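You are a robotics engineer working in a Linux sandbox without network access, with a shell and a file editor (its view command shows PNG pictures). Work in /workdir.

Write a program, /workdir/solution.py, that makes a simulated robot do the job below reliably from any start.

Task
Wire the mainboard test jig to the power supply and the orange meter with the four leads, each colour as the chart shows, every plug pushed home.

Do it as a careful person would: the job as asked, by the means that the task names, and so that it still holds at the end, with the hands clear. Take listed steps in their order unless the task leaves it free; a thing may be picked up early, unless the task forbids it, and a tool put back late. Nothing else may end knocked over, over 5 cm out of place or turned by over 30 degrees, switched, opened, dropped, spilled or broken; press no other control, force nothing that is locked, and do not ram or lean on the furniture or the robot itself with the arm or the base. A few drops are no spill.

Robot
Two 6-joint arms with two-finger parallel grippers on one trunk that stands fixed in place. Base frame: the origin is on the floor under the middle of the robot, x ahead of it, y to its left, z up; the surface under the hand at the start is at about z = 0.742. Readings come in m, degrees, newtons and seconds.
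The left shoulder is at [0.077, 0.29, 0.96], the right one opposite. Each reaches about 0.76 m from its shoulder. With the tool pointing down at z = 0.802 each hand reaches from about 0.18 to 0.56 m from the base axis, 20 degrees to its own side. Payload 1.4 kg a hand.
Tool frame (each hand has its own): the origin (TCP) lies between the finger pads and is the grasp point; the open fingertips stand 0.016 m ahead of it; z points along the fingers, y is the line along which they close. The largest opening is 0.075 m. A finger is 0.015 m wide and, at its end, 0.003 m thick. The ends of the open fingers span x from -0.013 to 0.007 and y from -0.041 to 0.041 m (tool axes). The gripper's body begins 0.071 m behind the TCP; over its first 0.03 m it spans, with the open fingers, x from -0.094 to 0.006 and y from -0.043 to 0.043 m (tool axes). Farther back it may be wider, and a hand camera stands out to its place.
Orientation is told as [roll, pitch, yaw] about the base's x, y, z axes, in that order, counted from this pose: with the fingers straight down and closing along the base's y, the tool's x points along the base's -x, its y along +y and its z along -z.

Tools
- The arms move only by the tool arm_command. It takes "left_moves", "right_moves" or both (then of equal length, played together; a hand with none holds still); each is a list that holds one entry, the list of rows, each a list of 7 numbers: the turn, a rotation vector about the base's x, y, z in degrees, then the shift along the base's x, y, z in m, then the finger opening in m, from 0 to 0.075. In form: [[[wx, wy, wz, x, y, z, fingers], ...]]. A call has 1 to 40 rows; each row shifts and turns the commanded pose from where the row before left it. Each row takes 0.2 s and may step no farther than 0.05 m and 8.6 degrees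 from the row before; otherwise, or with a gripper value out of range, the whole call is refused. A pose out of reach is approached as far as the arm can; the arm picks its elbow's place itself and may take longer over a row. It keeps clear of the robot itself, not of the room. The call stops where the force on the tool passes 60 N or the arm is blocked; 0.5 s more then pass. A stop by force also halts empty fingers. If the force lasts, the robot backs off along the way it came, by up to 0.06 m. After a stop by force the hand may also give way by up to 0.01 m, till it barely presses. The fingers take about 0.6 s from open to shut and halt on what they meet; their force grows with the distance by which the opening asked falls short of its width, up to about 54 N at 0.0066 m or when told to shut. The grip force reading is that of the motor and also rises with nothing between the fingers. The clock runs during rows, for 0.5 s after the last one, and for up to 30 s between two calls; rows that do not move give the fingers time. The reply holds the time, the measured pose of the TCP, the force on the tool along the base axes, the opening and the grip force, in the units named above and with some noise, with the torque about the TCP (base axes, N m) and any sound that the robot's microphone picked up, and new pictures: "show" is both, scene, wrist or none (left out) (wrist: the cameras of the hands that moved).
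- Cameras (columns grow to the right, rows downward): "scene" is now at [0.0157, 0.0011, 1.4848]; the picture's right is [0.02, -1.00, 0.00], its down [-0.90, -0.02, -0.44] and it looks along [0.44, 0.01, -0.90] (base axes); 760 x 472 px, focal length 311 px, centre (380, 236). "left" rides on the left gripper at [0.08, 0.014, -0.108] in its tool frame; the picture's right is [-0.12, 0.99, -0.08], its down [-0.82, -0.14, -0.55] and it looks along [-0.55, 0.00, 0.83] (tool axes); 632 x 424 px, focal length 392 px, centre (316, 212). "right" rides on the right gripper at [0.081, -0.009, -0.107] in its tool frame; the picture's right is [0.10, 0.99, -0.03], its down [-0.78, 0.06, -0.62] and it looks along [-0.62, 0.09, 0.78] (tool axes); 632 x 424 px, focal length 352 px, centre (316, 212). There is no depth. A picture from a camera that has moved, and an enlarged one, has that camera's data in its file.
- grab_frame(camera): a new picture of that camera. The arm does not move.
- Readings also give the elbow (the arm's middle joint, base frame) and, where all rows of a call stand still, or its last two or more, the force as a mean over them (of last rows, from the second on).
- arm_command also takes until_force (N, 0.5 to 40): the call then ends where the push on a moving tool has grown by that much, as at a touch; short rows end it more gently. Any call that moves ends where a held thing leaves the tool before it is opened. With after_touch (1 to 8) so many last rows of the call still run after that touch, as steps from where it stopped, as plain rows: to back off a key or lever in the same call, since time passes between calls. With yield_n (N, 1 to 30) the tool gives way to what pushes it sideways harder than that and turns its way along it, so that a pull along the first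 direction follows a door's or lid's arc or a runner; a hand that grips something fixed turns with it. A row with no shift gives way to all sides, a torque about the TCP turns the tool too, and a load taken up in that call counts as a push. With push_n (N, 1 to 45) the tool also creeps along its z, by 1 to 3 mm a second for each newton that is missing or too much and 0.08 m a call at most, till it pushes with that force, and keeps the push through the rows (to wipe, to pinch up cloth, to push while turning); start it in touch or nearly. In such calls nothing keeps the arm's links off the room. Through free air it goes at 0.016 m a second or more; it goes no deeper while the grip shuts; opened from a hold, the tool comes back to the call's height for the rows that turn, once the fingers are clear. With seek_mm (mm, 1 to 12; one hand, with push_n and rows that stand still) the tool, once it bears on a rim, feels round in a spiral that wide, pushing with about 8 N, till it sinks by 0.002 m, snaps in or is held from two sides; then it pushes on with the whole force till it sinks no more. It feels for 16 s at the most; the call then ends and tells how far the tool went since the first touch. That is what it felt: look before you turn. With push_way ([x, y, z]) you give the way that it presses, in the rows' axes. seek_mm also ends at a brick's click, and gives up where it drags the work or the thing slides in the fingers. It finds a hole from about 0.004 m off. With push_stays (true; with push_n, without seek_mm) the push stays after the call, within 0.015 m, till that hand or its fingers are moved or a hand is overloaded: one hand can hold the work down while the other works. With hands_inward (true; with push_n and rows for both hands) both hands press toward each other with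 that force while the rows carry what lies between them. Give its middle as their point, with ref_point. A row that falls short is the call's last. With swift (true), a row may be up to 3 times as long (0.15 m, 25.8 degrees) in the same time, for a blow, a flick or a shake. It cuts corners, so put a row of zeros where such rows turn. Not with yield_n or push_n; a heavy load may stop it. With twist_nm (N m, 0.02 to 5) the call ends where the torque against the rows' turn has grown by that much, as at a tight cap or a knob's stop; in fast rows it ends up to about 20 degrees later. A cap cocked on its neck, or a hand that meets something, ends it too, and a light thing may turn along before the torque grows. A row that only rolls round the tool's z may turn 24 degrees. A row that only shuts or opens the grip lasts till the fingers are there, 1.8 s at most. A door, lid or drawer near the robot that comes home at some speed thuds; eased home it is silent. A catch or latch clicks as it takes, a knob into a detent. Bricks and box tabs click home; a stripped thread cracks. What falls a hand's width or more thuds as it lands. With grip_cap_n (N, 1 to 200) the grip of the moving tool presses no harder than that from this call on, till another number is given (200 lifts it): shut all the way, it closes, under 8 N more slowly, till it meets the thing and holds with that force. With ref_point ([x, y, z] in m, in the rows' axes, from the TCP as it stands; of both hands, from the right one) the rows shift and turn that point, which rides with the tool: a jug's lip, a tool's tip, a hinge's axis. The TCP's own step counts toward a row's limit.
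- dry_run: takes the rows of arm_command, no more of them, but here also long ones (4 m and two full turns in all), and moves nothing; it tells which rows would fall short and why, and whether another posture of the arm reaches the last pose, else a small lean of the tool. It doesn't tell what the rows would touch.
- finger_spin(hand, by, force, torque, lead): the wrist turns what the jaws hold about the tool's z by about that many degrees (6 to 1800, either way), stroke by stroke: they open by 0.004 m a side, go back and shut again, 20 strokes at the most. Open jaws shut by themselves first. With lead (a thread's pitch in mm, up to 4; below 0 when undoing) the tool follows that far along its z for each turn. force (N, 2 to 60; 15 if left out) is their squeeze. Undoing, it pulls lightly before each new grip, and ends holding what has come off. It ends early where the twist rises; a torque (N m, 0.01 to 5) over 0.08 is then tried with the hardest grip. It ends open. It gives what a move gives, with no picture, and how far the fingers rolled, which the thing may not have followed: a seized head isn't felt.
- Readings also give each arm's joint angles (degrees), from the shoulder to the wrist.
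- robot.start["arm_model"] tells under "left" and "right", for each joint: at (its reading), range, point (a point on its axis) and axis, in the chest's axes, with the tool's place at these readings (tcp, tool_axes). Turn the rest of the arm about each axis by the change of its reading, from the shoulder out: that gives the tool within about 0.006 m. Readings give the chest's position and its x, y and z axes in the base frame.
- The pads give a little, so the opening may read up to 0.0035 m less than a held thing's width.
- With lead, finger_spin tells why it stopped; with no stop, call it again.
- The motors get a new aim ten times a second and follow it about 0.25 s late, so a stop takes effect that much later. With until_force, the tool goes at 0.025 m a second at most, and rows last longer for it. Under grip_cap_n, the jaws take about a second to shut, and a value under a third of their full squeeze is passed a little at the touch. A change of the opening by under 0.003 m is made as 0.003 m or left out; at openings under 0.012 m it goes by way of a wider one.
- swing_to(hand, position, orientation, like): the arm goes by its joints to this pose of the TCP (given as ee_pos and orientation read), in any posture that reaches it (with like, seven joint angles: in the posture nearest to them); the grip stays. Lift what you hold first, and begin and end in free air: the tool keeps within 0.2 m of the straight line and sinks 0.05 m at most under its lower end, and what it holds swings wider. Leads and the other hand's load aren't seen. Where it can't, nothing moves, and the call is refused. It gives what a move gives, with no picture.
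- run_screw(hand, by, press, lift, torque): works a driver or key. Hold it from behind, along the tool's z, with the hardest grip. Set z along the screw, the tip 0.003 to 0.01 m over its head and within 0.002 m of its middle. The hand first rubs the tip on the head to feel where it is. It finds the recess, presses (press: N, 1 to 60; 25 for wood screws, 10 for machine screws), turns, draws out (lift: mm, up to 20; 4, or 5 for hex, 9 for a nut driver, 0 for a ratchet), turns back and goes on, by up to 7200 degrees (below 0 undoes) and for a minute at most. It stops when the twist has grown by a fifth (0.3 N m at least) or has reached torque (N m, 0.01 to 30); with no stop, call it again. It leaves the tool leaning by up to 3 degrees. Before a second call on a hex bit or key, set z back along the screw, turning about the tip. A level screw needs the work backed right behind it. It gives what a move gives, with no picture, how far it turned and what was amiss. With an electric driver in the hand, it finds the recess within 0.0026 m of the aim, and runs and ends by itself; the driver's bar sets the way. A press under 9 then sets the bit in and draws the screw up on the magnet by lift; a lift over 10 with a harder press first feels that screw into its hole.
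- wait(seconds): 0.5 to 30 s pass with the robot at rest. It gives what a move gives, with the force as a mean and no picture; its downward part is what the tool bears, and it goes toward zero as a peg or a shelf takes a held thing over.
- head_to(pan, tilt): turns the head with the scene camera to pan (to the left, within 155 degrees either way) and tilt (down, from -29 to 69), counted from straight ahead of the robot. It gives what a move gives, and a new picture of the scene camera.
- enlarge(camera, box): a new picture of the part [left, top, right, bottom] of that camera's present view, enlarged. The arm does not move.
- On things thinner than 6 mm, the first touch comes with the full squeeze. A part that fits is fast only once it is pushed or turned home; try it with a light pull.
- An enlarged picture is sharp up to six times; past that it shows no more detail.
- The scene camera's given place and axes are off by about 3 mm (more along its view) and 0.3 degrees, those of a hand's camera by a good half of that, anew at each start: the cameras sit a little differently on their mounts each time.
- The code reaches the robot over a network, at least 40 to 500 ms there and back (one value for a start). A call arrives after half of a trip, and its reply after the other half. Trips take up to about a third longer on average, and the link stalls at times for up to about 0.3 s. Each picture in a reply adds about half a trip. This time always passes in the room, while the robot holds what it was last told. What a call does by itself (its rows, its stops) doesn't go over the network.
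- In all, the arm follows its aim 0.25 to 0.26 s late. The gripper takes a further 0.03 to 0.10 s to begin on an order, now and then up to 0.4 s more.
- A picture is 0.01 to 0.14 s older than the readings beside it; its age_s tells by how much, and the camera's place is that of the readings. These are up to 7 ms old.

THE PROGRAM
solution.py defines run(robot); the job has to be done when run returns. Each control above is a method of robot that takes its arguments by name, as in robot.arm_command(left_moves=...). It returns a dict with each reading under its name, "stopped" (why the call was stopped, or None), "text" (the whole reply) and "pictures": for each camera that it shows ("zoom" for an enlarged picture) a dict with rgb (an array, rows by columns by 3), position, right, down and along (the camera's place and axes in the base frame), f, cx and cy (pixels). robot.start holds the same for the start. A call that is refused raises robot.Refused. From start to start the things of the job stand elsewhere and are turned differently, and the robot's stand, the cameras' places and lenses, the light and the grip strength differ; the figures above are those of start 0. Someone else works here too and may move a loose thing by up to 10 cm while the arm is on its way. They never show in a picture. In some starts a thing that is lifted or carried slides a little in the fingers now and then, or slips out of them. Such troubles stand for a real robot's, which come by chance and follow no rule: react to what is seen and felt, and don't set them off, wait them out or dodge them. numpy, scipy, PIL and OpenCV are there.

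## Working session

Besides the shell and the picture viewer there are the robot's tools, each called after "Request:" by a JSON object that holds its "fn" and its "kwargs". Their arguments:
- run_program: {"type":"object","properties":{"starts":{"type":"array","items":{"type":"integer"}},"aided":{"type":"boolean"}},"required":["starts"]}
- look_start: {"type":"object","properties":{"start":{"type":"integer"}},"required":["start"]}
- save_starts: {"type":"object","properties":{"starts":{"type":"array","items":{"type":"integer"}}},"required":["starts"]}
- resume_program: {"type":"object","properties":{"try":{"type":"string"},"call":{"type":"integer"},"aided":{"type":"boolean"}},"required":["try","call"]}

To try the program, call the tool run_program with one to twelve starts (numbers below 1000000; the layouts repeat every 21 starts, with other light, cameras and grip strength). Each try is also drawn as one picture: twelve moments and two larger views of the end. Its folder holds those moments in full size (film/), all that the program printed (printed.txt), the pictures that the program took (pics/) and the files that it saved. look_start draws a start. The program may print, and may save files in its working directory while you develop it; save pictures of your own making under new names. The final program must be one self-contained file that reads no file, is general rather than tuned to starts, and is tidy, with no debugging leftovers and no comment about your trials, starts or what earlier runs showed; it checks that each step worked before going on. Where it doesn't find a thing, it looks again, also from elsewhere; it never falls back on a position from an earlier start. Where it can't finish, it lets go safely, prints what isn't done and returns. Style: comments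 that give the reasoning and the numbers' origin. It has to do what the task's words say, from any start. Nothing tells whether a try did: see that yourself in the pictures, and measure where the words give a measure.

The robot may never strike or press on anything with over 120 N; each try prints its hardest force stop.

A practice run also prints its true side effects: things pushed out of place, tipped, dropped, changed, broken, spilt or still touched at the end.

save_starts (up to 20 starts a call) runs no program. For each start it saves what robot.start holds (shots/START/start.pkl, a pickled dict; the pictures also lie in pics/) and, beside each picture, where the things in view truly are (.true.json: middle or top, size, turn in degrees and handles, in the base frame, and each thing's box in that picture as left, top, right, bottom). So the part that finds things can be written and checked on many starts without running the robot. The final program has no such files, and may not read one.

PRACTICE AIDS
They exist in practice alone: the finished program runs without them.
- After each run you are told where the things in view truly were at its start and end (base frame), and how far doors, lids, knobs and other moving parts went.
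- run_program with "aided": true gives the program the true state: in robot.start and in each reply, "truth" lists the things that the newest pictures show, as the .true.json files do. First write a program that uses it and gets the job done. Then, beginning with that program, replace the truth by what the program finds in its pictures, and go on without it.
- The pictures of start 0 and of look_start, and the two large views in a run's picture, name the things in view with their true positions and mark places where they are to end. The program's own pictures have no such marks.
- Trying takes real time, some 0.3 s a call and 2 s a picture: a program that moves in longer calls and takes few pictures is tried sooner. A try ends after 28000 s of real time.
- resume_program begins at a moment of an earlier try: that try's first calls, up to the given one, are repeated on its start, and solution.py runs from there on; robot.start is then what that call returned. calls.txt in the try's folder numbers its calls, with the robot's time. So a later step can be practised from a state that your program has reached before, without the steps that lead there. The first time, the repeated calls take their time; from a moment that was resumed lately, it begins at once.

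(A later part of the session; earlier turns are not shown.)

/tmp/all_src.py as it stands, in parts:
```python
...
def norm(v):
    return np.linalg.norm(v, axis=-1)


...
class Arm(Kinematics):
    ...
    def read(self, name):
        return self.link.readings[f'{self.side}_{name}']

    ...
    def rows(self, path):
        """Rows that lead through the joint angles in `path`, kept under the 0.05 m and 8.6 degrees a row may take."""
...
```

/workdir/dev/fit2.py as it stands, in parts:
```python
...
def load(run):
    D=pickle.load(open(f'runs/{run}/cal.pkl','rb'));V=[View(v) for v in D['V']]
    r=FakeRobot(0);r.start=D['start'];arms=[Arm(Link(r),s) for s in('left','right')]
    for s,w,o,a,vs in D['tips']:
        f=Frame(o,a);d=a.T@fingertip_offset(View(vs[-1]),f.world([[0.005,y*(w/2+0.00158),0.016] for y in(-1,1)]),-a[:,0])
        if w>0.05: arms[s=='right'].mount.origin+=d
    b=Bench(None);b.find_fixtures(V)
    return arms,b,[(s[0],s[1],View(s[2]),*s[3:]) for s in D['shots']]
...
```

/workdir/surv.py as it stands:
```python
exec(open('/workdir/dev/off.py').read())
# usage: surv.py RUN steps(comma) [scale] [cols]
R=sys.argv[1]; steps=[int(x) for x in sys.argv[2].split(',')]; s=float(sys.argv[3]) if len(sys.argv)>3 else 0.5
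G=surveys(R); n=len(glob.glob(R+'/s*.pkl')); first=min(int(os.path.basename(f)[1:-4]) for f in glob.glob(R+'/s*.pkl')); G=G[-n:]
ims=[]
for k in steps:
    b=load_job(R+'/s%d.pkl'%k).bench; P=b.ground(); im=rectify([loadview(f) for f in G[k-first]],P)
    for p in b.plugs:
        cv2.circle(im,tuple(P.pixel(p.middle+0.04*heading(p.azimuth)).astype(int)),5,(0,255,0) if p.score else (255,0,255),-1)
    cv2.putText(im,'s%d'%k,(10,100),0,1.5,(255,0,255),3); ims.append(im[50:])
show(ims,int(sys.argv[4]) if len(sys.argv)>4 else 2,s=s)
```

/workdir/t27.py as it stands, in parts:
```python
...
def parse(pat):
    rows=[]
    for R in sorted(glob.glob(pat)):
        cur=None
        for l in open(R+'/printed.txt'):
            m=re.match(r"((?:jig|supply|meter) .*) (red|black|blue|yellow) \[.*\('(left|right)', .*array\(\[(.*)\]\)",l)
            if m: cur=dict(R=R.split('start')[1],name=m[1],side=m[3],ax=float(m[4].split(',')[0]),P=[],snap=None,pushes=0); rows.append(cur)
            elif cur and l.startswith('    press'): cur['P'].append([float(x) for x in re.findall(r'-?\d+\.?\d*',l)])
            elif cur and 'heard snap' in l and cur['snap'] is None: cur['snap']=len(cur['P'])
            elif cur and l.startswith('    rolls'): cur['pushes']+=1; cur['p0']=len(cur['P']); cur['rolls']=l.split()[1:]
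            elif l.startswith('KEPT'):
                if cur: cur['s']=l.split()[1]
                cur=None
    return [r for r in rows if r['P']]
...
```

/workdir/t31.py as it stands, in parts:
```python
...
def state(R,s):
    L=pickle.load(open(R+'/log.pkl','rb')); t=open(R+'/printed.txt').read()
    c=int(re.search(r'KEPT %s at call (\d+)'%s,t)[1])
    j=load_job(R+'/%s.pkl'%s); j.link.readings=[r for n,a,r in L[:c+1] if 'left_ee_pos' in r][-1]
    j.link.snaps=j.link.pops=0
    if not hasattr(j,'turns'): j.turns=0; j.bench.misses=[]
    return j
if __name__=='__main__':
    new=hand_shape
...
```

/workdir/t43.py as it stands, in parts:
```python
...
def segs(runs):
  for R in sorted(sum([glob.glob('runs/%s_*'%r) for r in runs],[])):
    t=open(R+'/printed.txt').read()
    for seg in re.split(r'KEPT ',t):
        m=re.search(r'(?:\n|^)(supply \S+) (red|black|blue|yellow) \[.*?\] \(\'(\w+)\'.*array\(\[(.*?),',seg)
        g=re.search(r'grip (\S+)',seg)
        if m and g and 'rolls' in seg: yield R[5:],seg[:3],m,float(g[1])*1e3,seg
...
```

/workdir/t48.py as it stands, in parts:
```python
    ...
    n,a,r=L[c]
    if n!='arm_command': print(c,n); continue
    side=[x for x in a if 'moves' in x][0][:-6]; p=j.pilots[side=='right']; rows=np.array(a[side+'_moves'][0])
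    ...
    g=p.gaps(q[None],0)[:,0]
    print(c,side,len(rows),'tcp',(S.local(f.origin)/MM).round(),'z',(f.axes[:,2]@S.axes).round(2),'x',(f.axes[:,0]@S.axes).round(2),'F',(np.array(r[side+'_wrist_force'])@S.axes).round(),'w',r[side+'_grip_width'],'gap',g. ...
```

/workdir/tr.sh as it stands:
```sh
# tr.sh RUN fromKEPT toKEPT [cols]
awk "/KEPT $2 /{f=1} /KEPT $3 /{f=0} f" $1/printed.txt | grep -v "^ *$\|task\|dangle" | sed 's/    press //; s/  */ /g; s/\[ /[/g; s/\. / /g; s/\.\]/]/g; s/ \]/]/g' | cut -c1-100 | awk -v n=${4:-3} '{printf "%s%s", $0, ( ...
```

View /workdir/view/a.png

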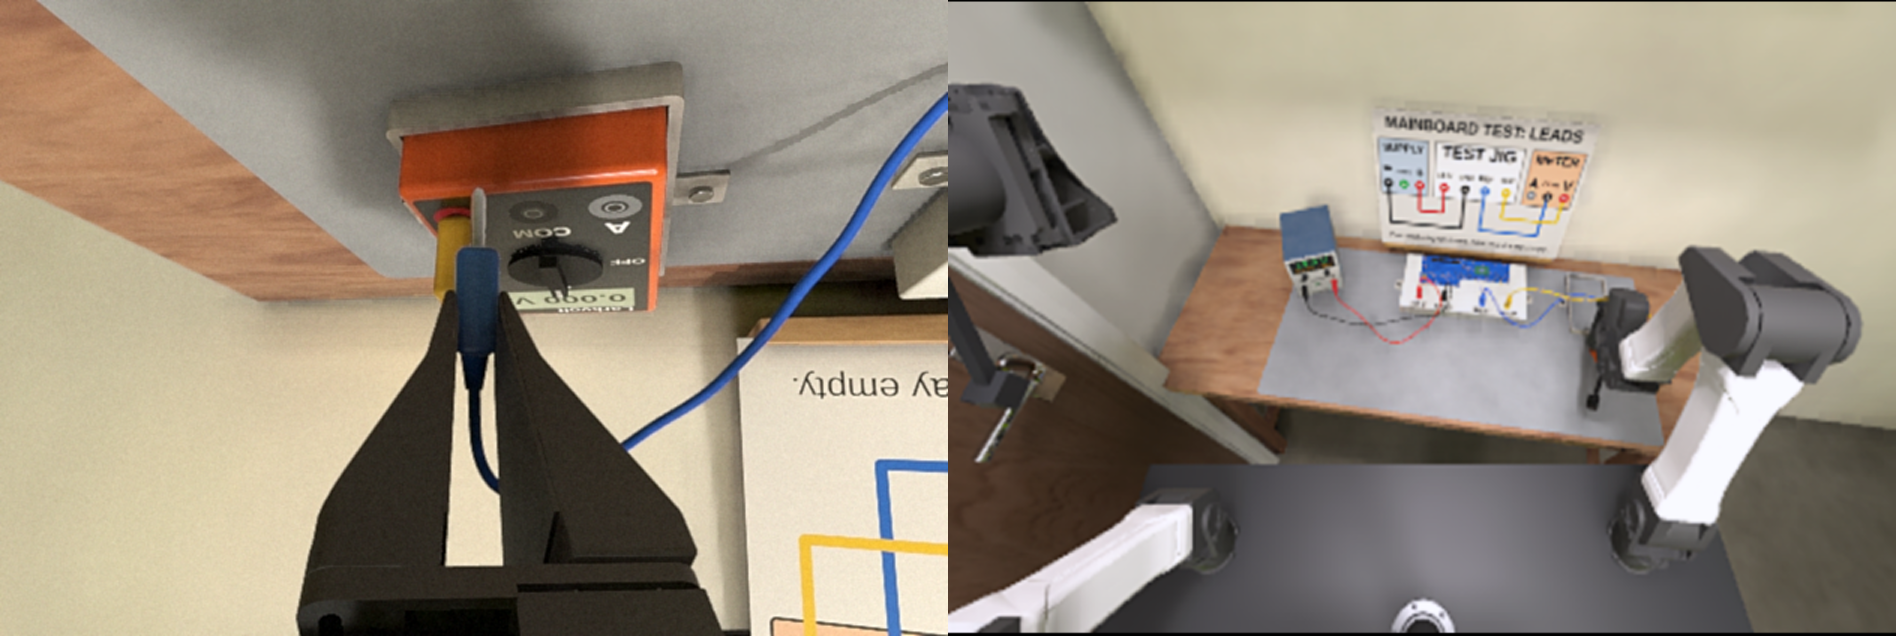

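```bash
cd /workdir && cat t31.py | head -30; cat > t49.py <<'EOF'
s=open('t31.py').read(); exec(s[:s.index("if __name__")])
# strong pulls at the end of free moves
for pre in sys.argv[1:]:
  for R in sorted(glob.glob('runs/%s_*'%pre)):
    if not os.path.exists(R+'/log.pkl'): continue
    L=pickle.load(open(R+'/log.pkl','rb')); t=open(R+'/printed.txt').read()
    ks=[(int(m[1]),int(m[2]),m.end()) for m in re.finditer(r'KEPT s(\d+) at call (\d+)',t)]
    order=''; out=[]
    for (k,c0,e),(k1,c1,e1) in zip(ks,ks[1:]):
        seg=t[e:e1]; m=re.search(r'^((?:jig|supply|meter) \S+(?: V)?) (red|black|blue|yellow) .*$',seg,re.M)
        name=m[1] if m else 'turn'
        if 'heard snap' in seg and 'meter' in name: order+=name[6:]+' '
        for c in range(c0+1,min(c1,len(L))):
            n,a,r=L[c]
            if n!='arm_command': continue
            side=[x for x in a if 'moves' in x][0][:-6]; rows=np.array(a[side+'_moves'][0]); F=np.array(r[side+'_wrist_force'])
            d=rows[:,3:6].sum(0)
            if np.linalg.norm(d)>0.04 and len(rows)>4 and (F[2]<-7 or np.linalg.norm(F)>13): out.append('s%d %s c%d%s d%s F%s'%(k,name,c,'*' if L[c-1][0]=='enlarge' else '',(d*1e3).round(),F.round()))
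    print(R,order); 
    for o in out[:8]: print('      ',o)
EOF
python3 t49.py 063 065 066 071
```

```text
exec(open('dev/off.py').read())
import re
def state(R,s):
    L=pickle.load(open(R+'/log.pkl','rb')); t=open(R+'/printed.txt').read()
    c=int(re.search(r'KEPT %s at call (\d+)'%s,t)[1])
    j=load_job(R+'/%s.pkl'%s); j.link.readings=[r for n,a,r in L[:c+1] if 'left_ee_pos' in r][-1]
    j.link.snaps=j.link.pops=0
    if not hasattr(j,'turns'): j.turns=0; j.bench.misses=[]
    return j
if __name__=='__main__':
    new=hand_shape
    def old(o):
        c,r=new(o); c=c.copy(); c[-2:,1]=0; return c,r
    for n in (105,106,107,108,109,110,111,112,113,114,94):
        R=(glob.glob('runs/065_start%d'%n)+glob.glob('runs/063_start%d'%n))[0]
        j=state(R,'s0'); out=[]
        for hand_shape in (old,new):
            out.append([round(float(min((o.cost for o in j.options(k)),default=20)),1) for k in j.wiring])
        print(n,out)
runs/063_start107 V COM 
       s0 jig TEST c114 d[ 24. 409. 464.] F[ -1. -20.  -9.]
runs/063_start72 COM V 
       s7 supply + c530 d[-81.  19. -74.] F[ 5.  3. 34.]
runs/063_start84 COM V 
       s7 supply + c519 d[ 14. -21. -38.] F[-10.  -6.  13.]
runs/063_start85 COM V 
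runs/063_start87 COM 
runs/063_start88 V COM 
       s2 jig 19 V c242 d[ 71. 250. 670.] F[-16.  -2.  -3.]
runs/063_start89 COM V 
runs/063_start90 COM V 
runs/063_start91 COM V 
runs/063_start92 COM V 
runs/063_start93 COM V 
runs/063_start94 COM V 
runs/065_start105 COM V 
runs/065_start106 COM V 
runs/065_start108 COM V 
runs/065_start109 COM V 
runs/065_start110 COM V 
runs/065_start111 COM V 
runs/065_start112 COM V 
       s7 supply - c584 d[-62.  16. -91.] F[ 1.  2. 28.]
runs/065_start113 COM V 
runs/065_start114 COM V 
runs/065_start87 V COM 
runs/065_start89 COM V 
runs/065_start92 COM V 
runs/066_start11 COM V 
runs/066_start113 COM V 
runs/066_start12 COM V 
runs/066_start13 COM V 
runs/066_start134 COM V 
runs/066_start14 
runs/066_start15 COM V 
runs/066_start16 COM V 
runs/066_start17 COM V 
runs/066_start18 COM V 
runs/066_start19 COM V 
runs/066_start20 V COM 
runs/071_start113 COM V 
runs/071_start14 COM V 
runs/071_start155 COM V 
runs/071_start32 COM V 
runs/071_start33 COM V 
runs/071_start34 V 
       s9 meter COM c636* d[ 1. -0. 90.] F[  3.   9. -18.]
       s9 meter COM c637 d[39. -3. 25.] F[  3.  10. -12.]
       s9 meter COM c657 d[  1.  -0. 105.] F[  4.   6. -15.]
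runs/071_start35 COM V 
runs/071_start36 COM V 
runs/071_start37 COM V 
runs/071_start38 COM V 
runs/071_start39 COM V 
runs/071_start40 COM V 
```

```bash
cd /workdir && W=300 python3 ins.py runs/071_start36 | tail -n +8; 
```

```text
 <s3@271> jig 19 V red [-0.24 -0.11] ('left', 0.0, ([0.87, 0.  , 0.48]))
   g10.8 r0.87[-0.4 1.1 -0.6]      |t -3 -2 -1 -1 |s(-2) -1.2 -1.2 -1.1 -1.0 -0.9 -0.5 -0.4 -0.4 0.3 1.8 2.5 |p(0.4,-0.8) 6 8 11 13 16 |uF6/6 14
 <s4@333> jig TEST yellow [-0.2  -0.15] None
  stage left 3.74 0.043 [-0.199 -0.145 -0.232 -0.105] 98 38
   g1.8 <s5@371> jig TEST yellow [-0.27 -0.1 ] ('left', 0.8, ([-0.64,  0.  ,  0.77]))
   g10.8 r0.93[0.5 1.2 0.3]      |t -5 -4 -2 1 2 2 |s(1) 2.4 2.4 2.5 2.5 2.7 2.8 3.2 4.4 5.5 5.7 6.4 |p(0.5,-1.3) 10 12 13 14 15 16 17 19 20 23 |uF18/14 18
 <s6@440> supply + red [-0.31 -0.22] ('left', 0.2, ([-0.77,  0.  ,  0.64]))
   g10.8 r0.9[-0.2 0.4 -0.1]      |t -4 -1 1 1 2 2 |s(0) 2.9 2.9 2.7 2.8 2.7 3.0 3.4 4.9 5.7 6.2 6.8 |p(-1.2,0.1) 12 16 23 |uF0/5 25
 <s7@498> supply - black [-0.29 -0.18] ('left', 0.0, ([-0.64,  0.  ,  0.77]))
   g10.8 r0.84[-0.4 3. -0.3]      |t -3 -1 1 4 4 5 7 9 11 13 -23
supply -: the pin did not meet the panel where it should, so the plug or the panel has shifted.
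 <s8@558> supply - black [-0.34 -0.08] ('left', 0.0, ([-0.64,  0.  ,  0.77]))
   g10.8 r0.89[ 0.4 3.4 -1.2]      |t -4 -2 -0 2 4 5 7 9 10 12 -25
supply -: the pin did not meet the panel where it should, so the plug or the panel has shifted.
 <s9@618> supply - black [-0.33 -0.08] None
  stage left 4.37 0.065 [-0.369 -0.108 -0.357 -0.099] 80 38
   g1.6 <s10@656> supply - black [-0.32 -0.1 ] ('left', 0.0, ([-0.64,  0.  ,  0.77]))
   g10.8 r0.9[ 0.1 1.7 -1. ]      |t -5 -2 -0 2 4 5 7 8 10 11 |s(-0) 12.4 12.4 13.3 13.1 14.0 14.3 14.4 14.7 14.8 15.0 15.6 16.1 16.8 17.0 |p(-1.5,0.7) 19 21 |uF-2/5 22 |t -24 -4 -2 2 3 5 7 8 11 13 15 -23
supply -: the pin did not meet the panel where it should, so the plug or the panel has shifted.
 <s11@748> supply - black [-0.34 -0.07] ('left', 0.0, ([-0.64,  0.  ,  0.77]))
   g10.8 r0.9[ 0.5 2.7 -1.1]      |t -4 -2 1 3 4 5 6 8 10 12 -22
supply -: the pin did not meet the panel where it should, so the plug or the panel has shifted.
 <s12@808> supply - black [-0.22 -0.08] None
  stage left 3.09 0 [-0.22  -0.08  -0.187 -0.079] 328 -32
   g10.8 <s13@846> supply - black [-0.19 -0.08] ('left', 0.0, ([-0.64,  0.  ,  0.77]))
   g10.6 r0.89[-0.2 -0.3 -0.4]      |t -4 -2 -1 2 3 4 5 |s(-1) 5.7 5.7 5.6 5.8 6.3 6.0 6.3 6.7 6.6 6.8 6.8 7.0 7.1 7.4 7.4 7.5 7.4 7.6 |t -25 -5 -4 -2 0 2 5 7 7 |s(3) 7.3 7.3 8.0 8.1 8.1 7.9 8.3 8.2 8.4 8.6 8.5 8.6 8.8 8.6 8.7 8.4 8.8 8.6 |t -25 -4 -2 -1 1 4 6 8 9 10 11 |s(-5) 12.1 |t -23
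supply -: the pin did not meet the panel where it should, so the plug or the panel has shifted.
 <s14@968> supply - black [-0.21 -0.07] ('left', 0.0, ([-0.64,  0.  ,  0.77]))
   g10.8 r0.91[ 0.2 1.8 -1.8]      |t -4 -2 -0 1 3 4 |s(-0) 3.8 3.8 4.1 4.2 4.3 4.6 4.4 4.3 5.3 6.2 7.5 8.7 |p(0.2,-0.9) 14 17 19 21 |uF5/5 20 |t 20 15 7 -1 -9 -17 -25 |p(-3.5,-1.9) -19 |uF1/6 -17
 <s15@1036> meter COM blue [ 0.21 -0.17] None
  stage right 2.9 0 [ 0.207 -0.17   0.283 -0.211] 288 -52
   g10.8 <s16@1074> meter COM blue [ 0.28 -0.21] ('right', 0.0, ([0.87, 0.  , 0.48]))
   g10.8 r0.69[ 1.6 -1.1 0.8]      |t -4 -3 -2 -2 |s(-0) -2.3 -2.3 -2.0 -1.1 |p(0.6,-8.4) -1 |t -5 |s(-1) -1.7 -1.3 |p(-0.7,-7.4) -1 |t -6 |s(1) -1.6 -1.4 -1.0 |p(0.4,-6.0) -0 |t -7 |s(-0) -1.4 -1.3 -1.1 |p(-0.0,-1.1) -0 |t -4 |s(0) -1.1 -1.0 |p(0.4,0.4) -1 |t -5 |s(-0) -0.9 -0.9 -0.9 -1.2 |p(-0.3,4.6) -1 |t -3 |s(0) -1.6 -1.1 -0.9 
meter COM: the pin did not meet the panel where it should, so the plug or the panel has shifted.
 <s17@1261> meter COM blue [ 0.35 -0.09] None
  stage right 4.67 0 [ 0.355 -0.094  0.26  -0.199] 264 -36
   g10.8 <s18@1299> meter COM blue [ 0.26 -0.2 ] ('right', 0.0, ([0.87, 0.  , 0.48]))
   g10.8 r0.73[ 1.4 -0.4 1.2]      |t -4 -3 -2 -1 |s(0) -1.1 -1.0 -0.6 -0.4 |p(-0.3,-8.3) 0 |t -3 |s(0) -1.1 -0.7 |p(-1.0,-7.2) -0 |t -4 |s(-0) -0.6 -0.6 -0.3 -0.3 |p(-0.5,-2.3) 0 |t -3 |s(-1) -0.7 -0.6 -0.5 -0.3 |p(-0.4,0.8) 0 |t -5 |s(0) -0.6 -0.3 0.1 |p(0.9,3.3) 0 |t -5 |s(1) -0.4 -0.2 |p(0.1,4.5) 0 |t -5 |s(-1) -0.6 -0.2 |p(-0.3
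 <s19@1423> meter V yellow [ 0.33 -0.18] ('right', 0.6, ([0.92, 0.  , 0.39]))
   g10.8 r0.76[ 1.2 -1.1 1.4]      |t -3 -2 -2 -1 |s(-0) -0.9 -0.9 -0.5 |p(-0.4,-9.3) 0 |t -3 |s(-0) -0.0 -0.0 |p(-0.2,-8.8) 0 |t -2 |s(-0) -0.2 -0.0 |p(-0.5,-7.0) 0 |t -3 |s(-1) -0.5 -0.1 |p(0.2,-5.5) 0 |t -4 |s(-0) -0.5 -0.2 0.1 |p(0.8,-3.2) 0 |t -3 |s(0) -0.3 -0.3 -0.3 1.1 3.2 4.1 |p(1.2,1.5) 8 10 11 12 14 16 18 18 20 23 |uF18/9 
 <s20@1502> All eight plugs are home.
```

```bash
cd /workdir && bash tr.sh runs/071_start36 s7 s9 3; echo; bash tr.sh runs/071_start36 s13 s15 3;  echo; bash tr.sh runs/071_start36 s19 s20 3;  python3 surv.py runs/071_start36 7,8,9,11,14,15 0.8 2
```

```text
KEPT s7 at call 498 t 0 cpu 111 || supply - black [-0.29 -0.18] ('left', 0.0, array([-0.64, 0 , 0.77])) ||  touch -4 [1 1.6 -1.5] [-5.3, -7.4, 14.9]
 grip 0.0108 [2 2.3 -1] [1.0, -1.5, 4.1] ||  ring plain 0.84 [0.3 3 -0.5] [-0.4 3 -0.3] || [-4 0 -10] 0 0 [-3.1 -1 -10.8] [-1 1 -1]
[-2 0 -10] 0 0 [-0.7 -1.4 -11.1] [-2 3 -2] || [0 0 -10] 0 0 [0.9 -0.9 -9.6] [-1 2 -2] || [2 0 -10] 0 0 [3.6 -1.9 -9.6] [-1 2 -1]
[4 0 -10] 0 0 [4.3 -2.3 -9.7] [-2 3 -2] || [6 0 -10] 0 0 [5.1 -2.1 -7.9] [-2 0 -0] || [8 0 -10] 0 0 [7.1 -2.1 -7.9] [-3 2 -2]
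[10 0 -10] 0 0 [8.9 -1.8 -7.6] [-4 2 -2] || [12 0 -10] 0 0 [10.8 -1.7 -7.8] [-3 2 -1] || [14 0 -10] 0 0 [13 -1.7 -7.9] [-3 1 -1]
[-24 0 -10] 0 0 [-23 -2.9 -7.1] [2 -2 2] || supply -: the pin did not meet the panel where it should, so the plug or the panel has shifted. ||  touch 2 [-0.4 -0.1 1.9] [-0.7, -1.5, 1.4]
KEPT s8 at call 558 t 0 cpu 116 || supply - black [-0.34 -0.08] ('left', 0.0, array([-0.64, 0 , 0.77])) ||  touch -4 [2.2 0.7 -1.4] [-4.4, -2.9, 7.9]
 grip 0.0108 [2.1 1.5 -0.7] [-0.1, 0.3, 0.2] ||  ring plain 0.89 [0.4 3.4 -1.2] [0.4 3.4 -1.2] || [-4 0 -10] 0 0 [-3.8 -0.8 -9.5] [-2 1 -1]
[-2 0 -10] 0 0 [-2.2 -0.2 -10.1] [-1 1 0] || [0 0 -10] 0 0 [-0.4 0.1 -9] [-1 2 -1] || [2 0 -10] 0 0 [1.9 -0.4 -9.7] [-2 2 -2]
[4 0 -10] 0 0 [3.6 0.8 -8.6] [-2 2 -2] || [6 0 -10] 0 0 [5.2 -0.3 -8.8] [-2 2 -0] || [8 0 -10] 0 0 [7.2 -0.7 -8.3] [-2 1 -1]
[10 0 -10] 0 0 [8.8 -0.5 -7.9] [-4 2 -0] || [12 0 -10] 0 0 [10.5 -0.2 -8.2] [-3 1 -1] || [14 0 -10] 0 0 [12.2 -0.5 -8.2] [-3 2 -2]
[-24 0 -10] 0 0 [-25.4 -1.4 -6.4] [1 -2 0] || supply -: the pin did not meet the panel where it should, so the plug or the panel has shifted. ||  touch 2 [-0.4 -0.9 2] [-1.0, -0.4, 1.6]


KEPT s13 at call 846 t 0 cpu 142 || supply - black [-0.19 -0.08] ('left', 0.0, array([-0.64, 0 , 0.77])) ||  touch -4 [-0.6 -1.6 -1.4] [-5.6, 0.2, 10.6]
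 grip 0.0106 [1.4 0.3 -1.1] [-3.0, -1.4, 4.8] ||  ring plain 0.89 [-0.1 -0.3 -0.4] [-0.2 -0.3 -0.4] || [-4 0 -10] 0 0 [-3.7 0.1 -10.5] [-1 -1 -1]
[-2 0 -10] 0 0 [-2.1 0.6 -9.2] [0 -1 1] || [0 0 -10] 0 0 [-0.6 1.1 -9.4] [-2 3 -1] || [2 0 -10] 0 0 [1.7 0.5 -9.7] [-2 2 -2]
[4 0 -10] 0 0 [2.7 0.9 -8.6] [-3 2 -1] || [6 0 -10] 0 0 [4.1 0.2 -8.6] [-3 3 -1] || [8 0 -10] 0 0 [4.8 -0 -7.8] [-5 2 -2]
[4.8 0 -10] 2.5 0 [5.7 -0.9 -8.5] [-2 -2 1] || [4.8 0 -10] 2.5 0 [5.7 -0.8 -8.5] [-2 -2 1] || [4.8 0 -8.6] 2.5 0 [5.6 -0.8 -8.2] [-2 -2 -0]
[4.8 0.1 -7.2] 2.5 0 [5.8 -0.9 -7.8] [-2 -1 -2] || [4.8 0.2 -5.8] 2.5 0 [6.3 -1.5 -6.5] [-1 -0 -1] || [4.8 0.6 -4.4] 2.5 0 [6 -0.3 -5.5] [-2 0 -1]
[4.8 0.7 -3] 2.5 0 [6.3 0.4 -4.2] [-2 0 -2] || [4.8 0.6 -1.6] 2.5 0 [6.7 0.2 -2.8] [-3 2 -2] || [4.8 0.5 -0.2] 2.5 0 [6.6 0.6 -2] [-3 2 -0]
[4.8 0.4 1.2] 2.5 0 [6.8 0.6 -0.3] [-2 2 -1] || [4.8 0.1 2.6] 2.5 0 [6.8 0.6 0.6] [-4 3 -2] || [4.8 0 4] 2.5 0 [7 0.3 2.7] [-3 3 -2]
[4.8 -0.2 5.4] 2.5 0 [7.1 0.1 4.5] [-3 1 -2] || [4.8 -0.2 6.8] 2.5 0 [7.4 0.1 5] [-3 1 -2] || [4.8 -0.2 8.2] 2.5 0 [7.4 0.2 6.6] [-4 3 -2]
[4.8 -0.3 9.6] 2.5 0 [7.5 -0 8.1] [-4 2 -2] || [4.8 -0.2 11] 2.5 0 [7.4 -0.3 8.4] [-2 1 -2] || [4.8 -0.2 12.4] 2.5 0 [7.6 -0.1 10] [-2 1 -2]
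[-24 -0.1 10] 0 0 [-24.7 -1.6 12.8] [1 -2 3] || [-4 2.2 -10] 0 0 [-4.9 3 -9.4] [-2 2 -2] || [-2 2.2 -10] 0 0 [-3.5 3.9 -9.8] [-2 2 -1]
[0 2.2 -10] 0 0 [-2 3.7 -10] [-3 2 -2] || [2 2.2 -10] 0 0 [0.1 4.2 -10] [-1 2 -2] || [4 2.2 -10] 0 0 [2.1 4.9 -10.3] [-2 2 -1]
[6 2.2 -10] 0 0 [4.6 3.7 -10.8] [-0 1 0] || [8 2.2 -10] 0 0 [6.9 4.4 -11.1] [-2 2 -1] || [10 2.2 -10] 0 0 [7.4 3.6 -10.3] [-3 4 -1]
[7.4 2.2 -10] 2.5 0 [7.3 3.4 -11.6] [-2 3 -1] || [7.4 2.2 -10] 2.5 0 [7.3 3.4 -11.6] [-3 3 1] || [7.4 2.2 -8.6] 2.5 0 [8 2.7 -10.3] [-4 3 -1]
[7.4 2 -7.2] 2.5 0 [8.1 2.7 -8.5] [-3 -0 -1] || [7.4 1.8 -5.8] 2.5 0 [8.1 3 -7.4] [-2 2 -1] || [7.4 1.6 -4.4] 2.5 0 [7.9 2.2 -4.7] [-3 1 -0]
[7.4 1.6 -3] 2.5 0 [8.3 2.1 -3.6] [-3 2 -1] || [7.4 1.6 -1.6] 2.5 0 [8.2 1.8 -2.8] [-3 2 -3] || [7.4 1.7 -0.2] 2.5 0 [8.4 2 -2.3] [-2 -0 -1]
[7.4 1.7 1.2] 2.5 0 [8.6 2.1 -0.7] [-2 0 -0] || [7.4 1.8 2.6] 2.5 0 [8.5 1.7 0.2] [-2 0 -2] || [7.4 1.9 4] 2.5 0 [8.6 1.5 1.5] [-2 1 -2]
[7.4 2.1 5.4] 2.5 0 [8.8 1.8 2.9] [-2 0 -1] || [7.4 2.2 6.8] 2.5 0 [8.6 2.1 4.1] [-2 0 -1] || [7.4 2.3 8.2] 2.5 0 [8.7 2.2 5.5] [-2 0 -2]
[7.4 2.3 9.6] 2.5 0 [8.4 2.4 7.3] [-2 3 -2] || [7.4 2.2 11] 2.5 0 [8.8 2.8 9] [-2 -0 -2] || [7.4 1.9 12.4] 2.5 0 [8.6 3.2 10.6] [-2 2 -1]
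[-24 3.2 10.6] 0 0 [-24.8 3.8 14.3] [0 -2 3] || [-4 -2.2 -10] 0 0 [-3.7 -1.3 -9.7] [-1 3 -2] || [-2 -2.2 -10] 0 0 [-1.7 -1.2 -9.9] [-2 3 -1]
[0 -2.2 -10] 0 0 [-0.6 -1.2 -10.3] [-2 2 -2] || [2 -2.2 -10] 0 0 [1.2 -1.1 -10.2] [-3 3 -1] || [4 -2.2 -10] 0 0 [3.8 -1 -10.2] [-2 2 -1]
[6 -2.2 -10] 0 0 [5.8 -1.1 -10.1] [-3 2 -2] || [8 -2.2 -10] 0 0 [8.5 -1 -9.3] [-1 1 -2] || [10 -2.2 -10] 0 0 [9 -1.5 -8.3] [-3 2 -1]
[12 -2.2 -10] 0 0 [9.8 -2.8 -7.9] [-5 3 -1] || [14 -2.2 -10] 0 0 [11.4 -4 -6.4] [-4 3 -0] || [11.4 -2.2 -10] 2.5 0 [12.1 -4.7 -7.2] [-3 1 1]
[-24 -2.2 -10] 0 0 [-23.2 -4.2 -8] [1 -2 1] || supply -: the pin did not meet the panel where it should, so the plug or the panel has shifted. ||  touch 2 [-0 0.3 3.6] [0.1, -0.5, 0.9]
KEPT s14 at call 968 t 0 cpu 148 || supply - black [-0.21 -0.07] ('left', 0.0, array([-0.64, 0 , 0.77])) ||  touch -4 [0.8 -0.9 -1.2] [-4.6, -1.7, 7.8]
 grip 0.0108 [2.3 0.9 -0.7] [0.5, 2.2, 1.4] ||  ring plain 0.91 [0.6 1.6 -2] [0.2 1.8 -1.8] || [-4 0 -10] 0 0 [-3.6 -1.4 -10.4] [-1 3 -1]
[-2 0 -10] 0 0 [-1.7 -2.3 -11.1] [-1 3 -1] || [0 0 -10] 0 0 [-0.4 -2 -11.2] [-2 3 -1] || [2 0 -10] 0 0 [1.3 -0.3 -10.8] [-1 1 -1]
[4 0 -10] 0 0 [2.9 -0.2 -10.5] [-0 3 -1] || [6 0 -10] 0 0 [3.5 -0.4 -9.1] [-2 3 -1] || [3.5 0 -10] 2.5 0 [3.8 -0.3 -9.4] [-2 0 -0]
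[3.5 0 -10] 2.5 0 [3.8 -0.3 -9.4] [-2 1 -0] || [3.5 0 -8.6] 2.5 0 [4.1 -1.2 -9.1] [-2 0 -1] || [3.5 0.1 -7.2] 2.5 0 [4.2 -1.2 -8.7] [-1 1 -2]
[3.5 0.2 -5.8] 2.5 0 [4.3 -1.6 -7.6] [-2 1 -2] || [3.5 0.6 -4.4] 2.5 0 [4.6 -1.1 -6.3] [-4 2 -3] || [3.5 1 -3] 2.5 0 [4.4 -0.9 -4.9] [-1 -0 -1]
[3.5 1.3 -1.6] 2.5 0 [4.3 0.1 -4.2] [-1 -1 -2] || [3.5 1.3 -0.2] 2.5 0 [5.3 0.5 -2.7] [-1 -0 -1] || [3.5 1.1 1.2] 2.5 0 [6.2 0.4 -2] [-2 2 -0]
[3.5 1.1 2.6] 2.5 0 [7.5 0.3 -1.2] [-2 3 -2] || [3.5 1 4] 2.5 0 [8.7 0.2 -0.9] [-3 4 -4] ||  rolls -20.0 20.0
[8.7 0.2 -0.9] 5 4 [14.1 1.1 -1.7] [-2 -4 0] || [14.1 0.1 -1.5] 5 4 [17 0.2 -1.1] [-3 -0 -3] || [17 0.1 -1.1] 5 4 [19 -0.7 -1] [-3 -5 -1]
 [1015] heard snap stopped None || [19 0.1 -1.1] 5.2 5 [20.7 -1.2 0] [-5 -2 -5] || [20.8 -1.6 -0.1] 1.5 0 [20.3 -2.1 -0.7] [-3 -1 -0]
[20.3 -2.1 -0.7] -0 3 [20.4 -2.7 -2] [-2 -0 3] || [12.3 -2.1 -0.7] -0 3 [14.6 -3.5 -2.2] [3 -3 6] || [4.3 -2.1 -0.7] -0 3 [7.4 -2.9 -2.4] [2 -3 5]
[-3.7 -2.1 -0.7] -0 3 [-1.4 -3.3 -2.5] [2 -2 6] || [-11.7 -2.1 -0.7] -0 3 [-8.9 -3.2 -2.3] [2 -3 4] || [-19.7 -2.1 -0.7] -0 3 [-17 -3.9 -2.4] [2 -2 6]
[-27.7 -2.1 -0.7] -0 3 [-24.9 -3.5 -1.9] [2 1 5] || [-24.9 -3.5 -1.9] 6 6 [-18.8 -0.1 -0.6] [-1 -3 -2] || [-18.8 -0.1 -0.6] 1.5 1.5 [-16.7 -0.6 -1] [-1 -3 -0]


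KEPT s19 at call 1423 t 0 cpu 179 || meter V yellow [0.33 -0.18] ('right', 0.6, array([0.92, 0 , 0.39])) ||  touch -4 [1.1 -1 -2.7] [-0.9, 0.0, 1.5]
 grip 0.0108 [1.3 -0.9 -2.5] [0.0, 0.1, 1.4] ||  ring red 0.76 [3.8 -0.1 0] [1.2 -1.1 1.4] || [-4 0 -10] 0 0 [-3.2 0.2 -10.3] [-1 -0 -0]
[-2 0 -10] 0 0 [-1.7 -0.5 -10.2] [-1 -1 -1] || [0 0 -10] 0 0 [-1.5 0.2 -9.8] [-2 -0 -0] || [2 0 -10] 0 0 [-1.3 0.1 -9.1] [-4 -0 -1]
[-1.3 0 -10] 2.5 0 [-0.9 -0.5 -9.6] [-1 -1 3] || [-1.3 0 -10] 2.5 0 [-0.9 -0.5 -9.6] [-2 0 3] || [-1.3 0 -8.6] 2.5 0 [-0.5 -0.4 -9.3] [-6 0 -5]
[-0.5 -0.4 -9.3] 4 0 [0.4 0.2 -8.8] [-7 -1 -2] || [-2.8 0 -8.6] 0 0 [-3.4 0.5 -7] [2 0 -1] || [-1.3 0 -8.6] 2.5 0 [-0 -0.1 -8.9] [-7 1 -5]
[-1.3 0 -7.2] 2.5 0 [-0 -0.2 -8.8] [-8 1 -6] || [-0 -0.2 -8.8] 4 0 [0.5 1.2 -8.5] [-7 0 -2] || [-2.8 0 -7.2] 0 0 [-2.3 0.9 -6] [1 0 -1]
[-1.3 0 -7.2] 2.5 0 [-0.2 -0.5 -7.3] [-5 0 -2] || [-1.3 0.2 -5.8] 2.5 0 [-0 -0.5 -7] [-8 0 -8] || [-0 -0.5 -7] 4 0 [0.4 0.9 -6.8] [-6 -0 -1]
[-2.8 0.2 -5.8] 0 0 [-3.1 0.3 -4.7] [2 -0 -1] || [-1.3 0.2 -5.8] 2.5 0 [-0.5 -1.2 -6] [-3 -1 1] || [-1.3 0.6 -4.4] 2.5 0 [-0.1 0.2 -5.5] [-8 -0 -8]
[-0.1 0.2 -5.5] 4 0 [0.4 0.5 -5.1] [-5 -1 -1] || [-2.8 0.6 -4.4] 0 0 [-4.5 0.2 -1.9] [1 0 -2] || [-1.3 0.6 -4.4] 2.5 0 [-0.5 -0.1 -4.7] [-3 0 -0]
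[-1.3 0.6 -3] 2.5 0 [-0.2 0.5 -4] [-6 0 -5] || [-1.3 0.5 -1.6] 2.5 0 [0.1 0.8 -3.2] [-6 0 -6] || [0.1 0.8 -3.2] 4 0 [0.3 0.5 -3.3] [-5 -0 1]
[-2.8 0.5 -1.6] 0 0 [-3 0.8 -0.6] [2 -0 -1] || [-1.3 0.5 -1.6] 2.5 0 [-0.3 0.5 -1.9] [-4 1 -3] || [-1.3 0.3 -0.2] 2.5 0 [-0.3 0.3 -0.6] [-4 1 -2]
[-1.3 0.2 1.2] 2.5 0 [-0.3 0.5 -0.2] [-4 0 -3] || [-1.3 0.1 2.6] 2.5 0 [1.1 0.8 0.9] [-3 1 -2] || [-1.3 -0.1 4] 2.5 0 [3.2 1.2 1.7] [-3 -1 -4]
[-1.3 -0.3 5.4] 2.5 0 [4.1 1.2 1.5] [-6 1 -8] ||  rolls -8.0 6.0 || [4.1 1.2 1.5] 5 0 [8.1 1.4 0.4] [0 -1 4]
[8.1 1.2 1.5] 5.5 0 [10.3 2.4 0.6] [-9 -1 -5] || [10.3 1.2 1.5] 5.7 0 [11.1 3 0.2] [-9 0 -6] || [11.1 1.2 1.5] 6.7 0 [12.5 2.8 -0.2] [-12 1 -6]
[12.5 1.2 1.5] 7.8 0 [13.5 3.2 -0.4] [-12 -0 -4] || [13.5 1.2 1.5] 9.4 0 [16.5 3.2 -1.5] [-17 -1 -8] || [16.5 1.2 1.5] 9.6 0 [18.1 3.5 -1.2] [-21 -1 -18]
[18.1 1.2 1.5] 6.5 4.3 [18.4 3.5 -1.3] [-20 -0 -16] || [18.4 1.2 1.5] 6.2 7.4 [20.4 3.5 -1.9] [-18 -0 -10] ||  [1490] heard snap stopped None
[20.4 1.2 1.5] 9.1 6.6 [23.1 3.1 -3.3] [-18 0 -4] || [15.9 3.1 -0.2] 1.5 0 [14.2 2.5 1.2] [2 -1 1] || 
```

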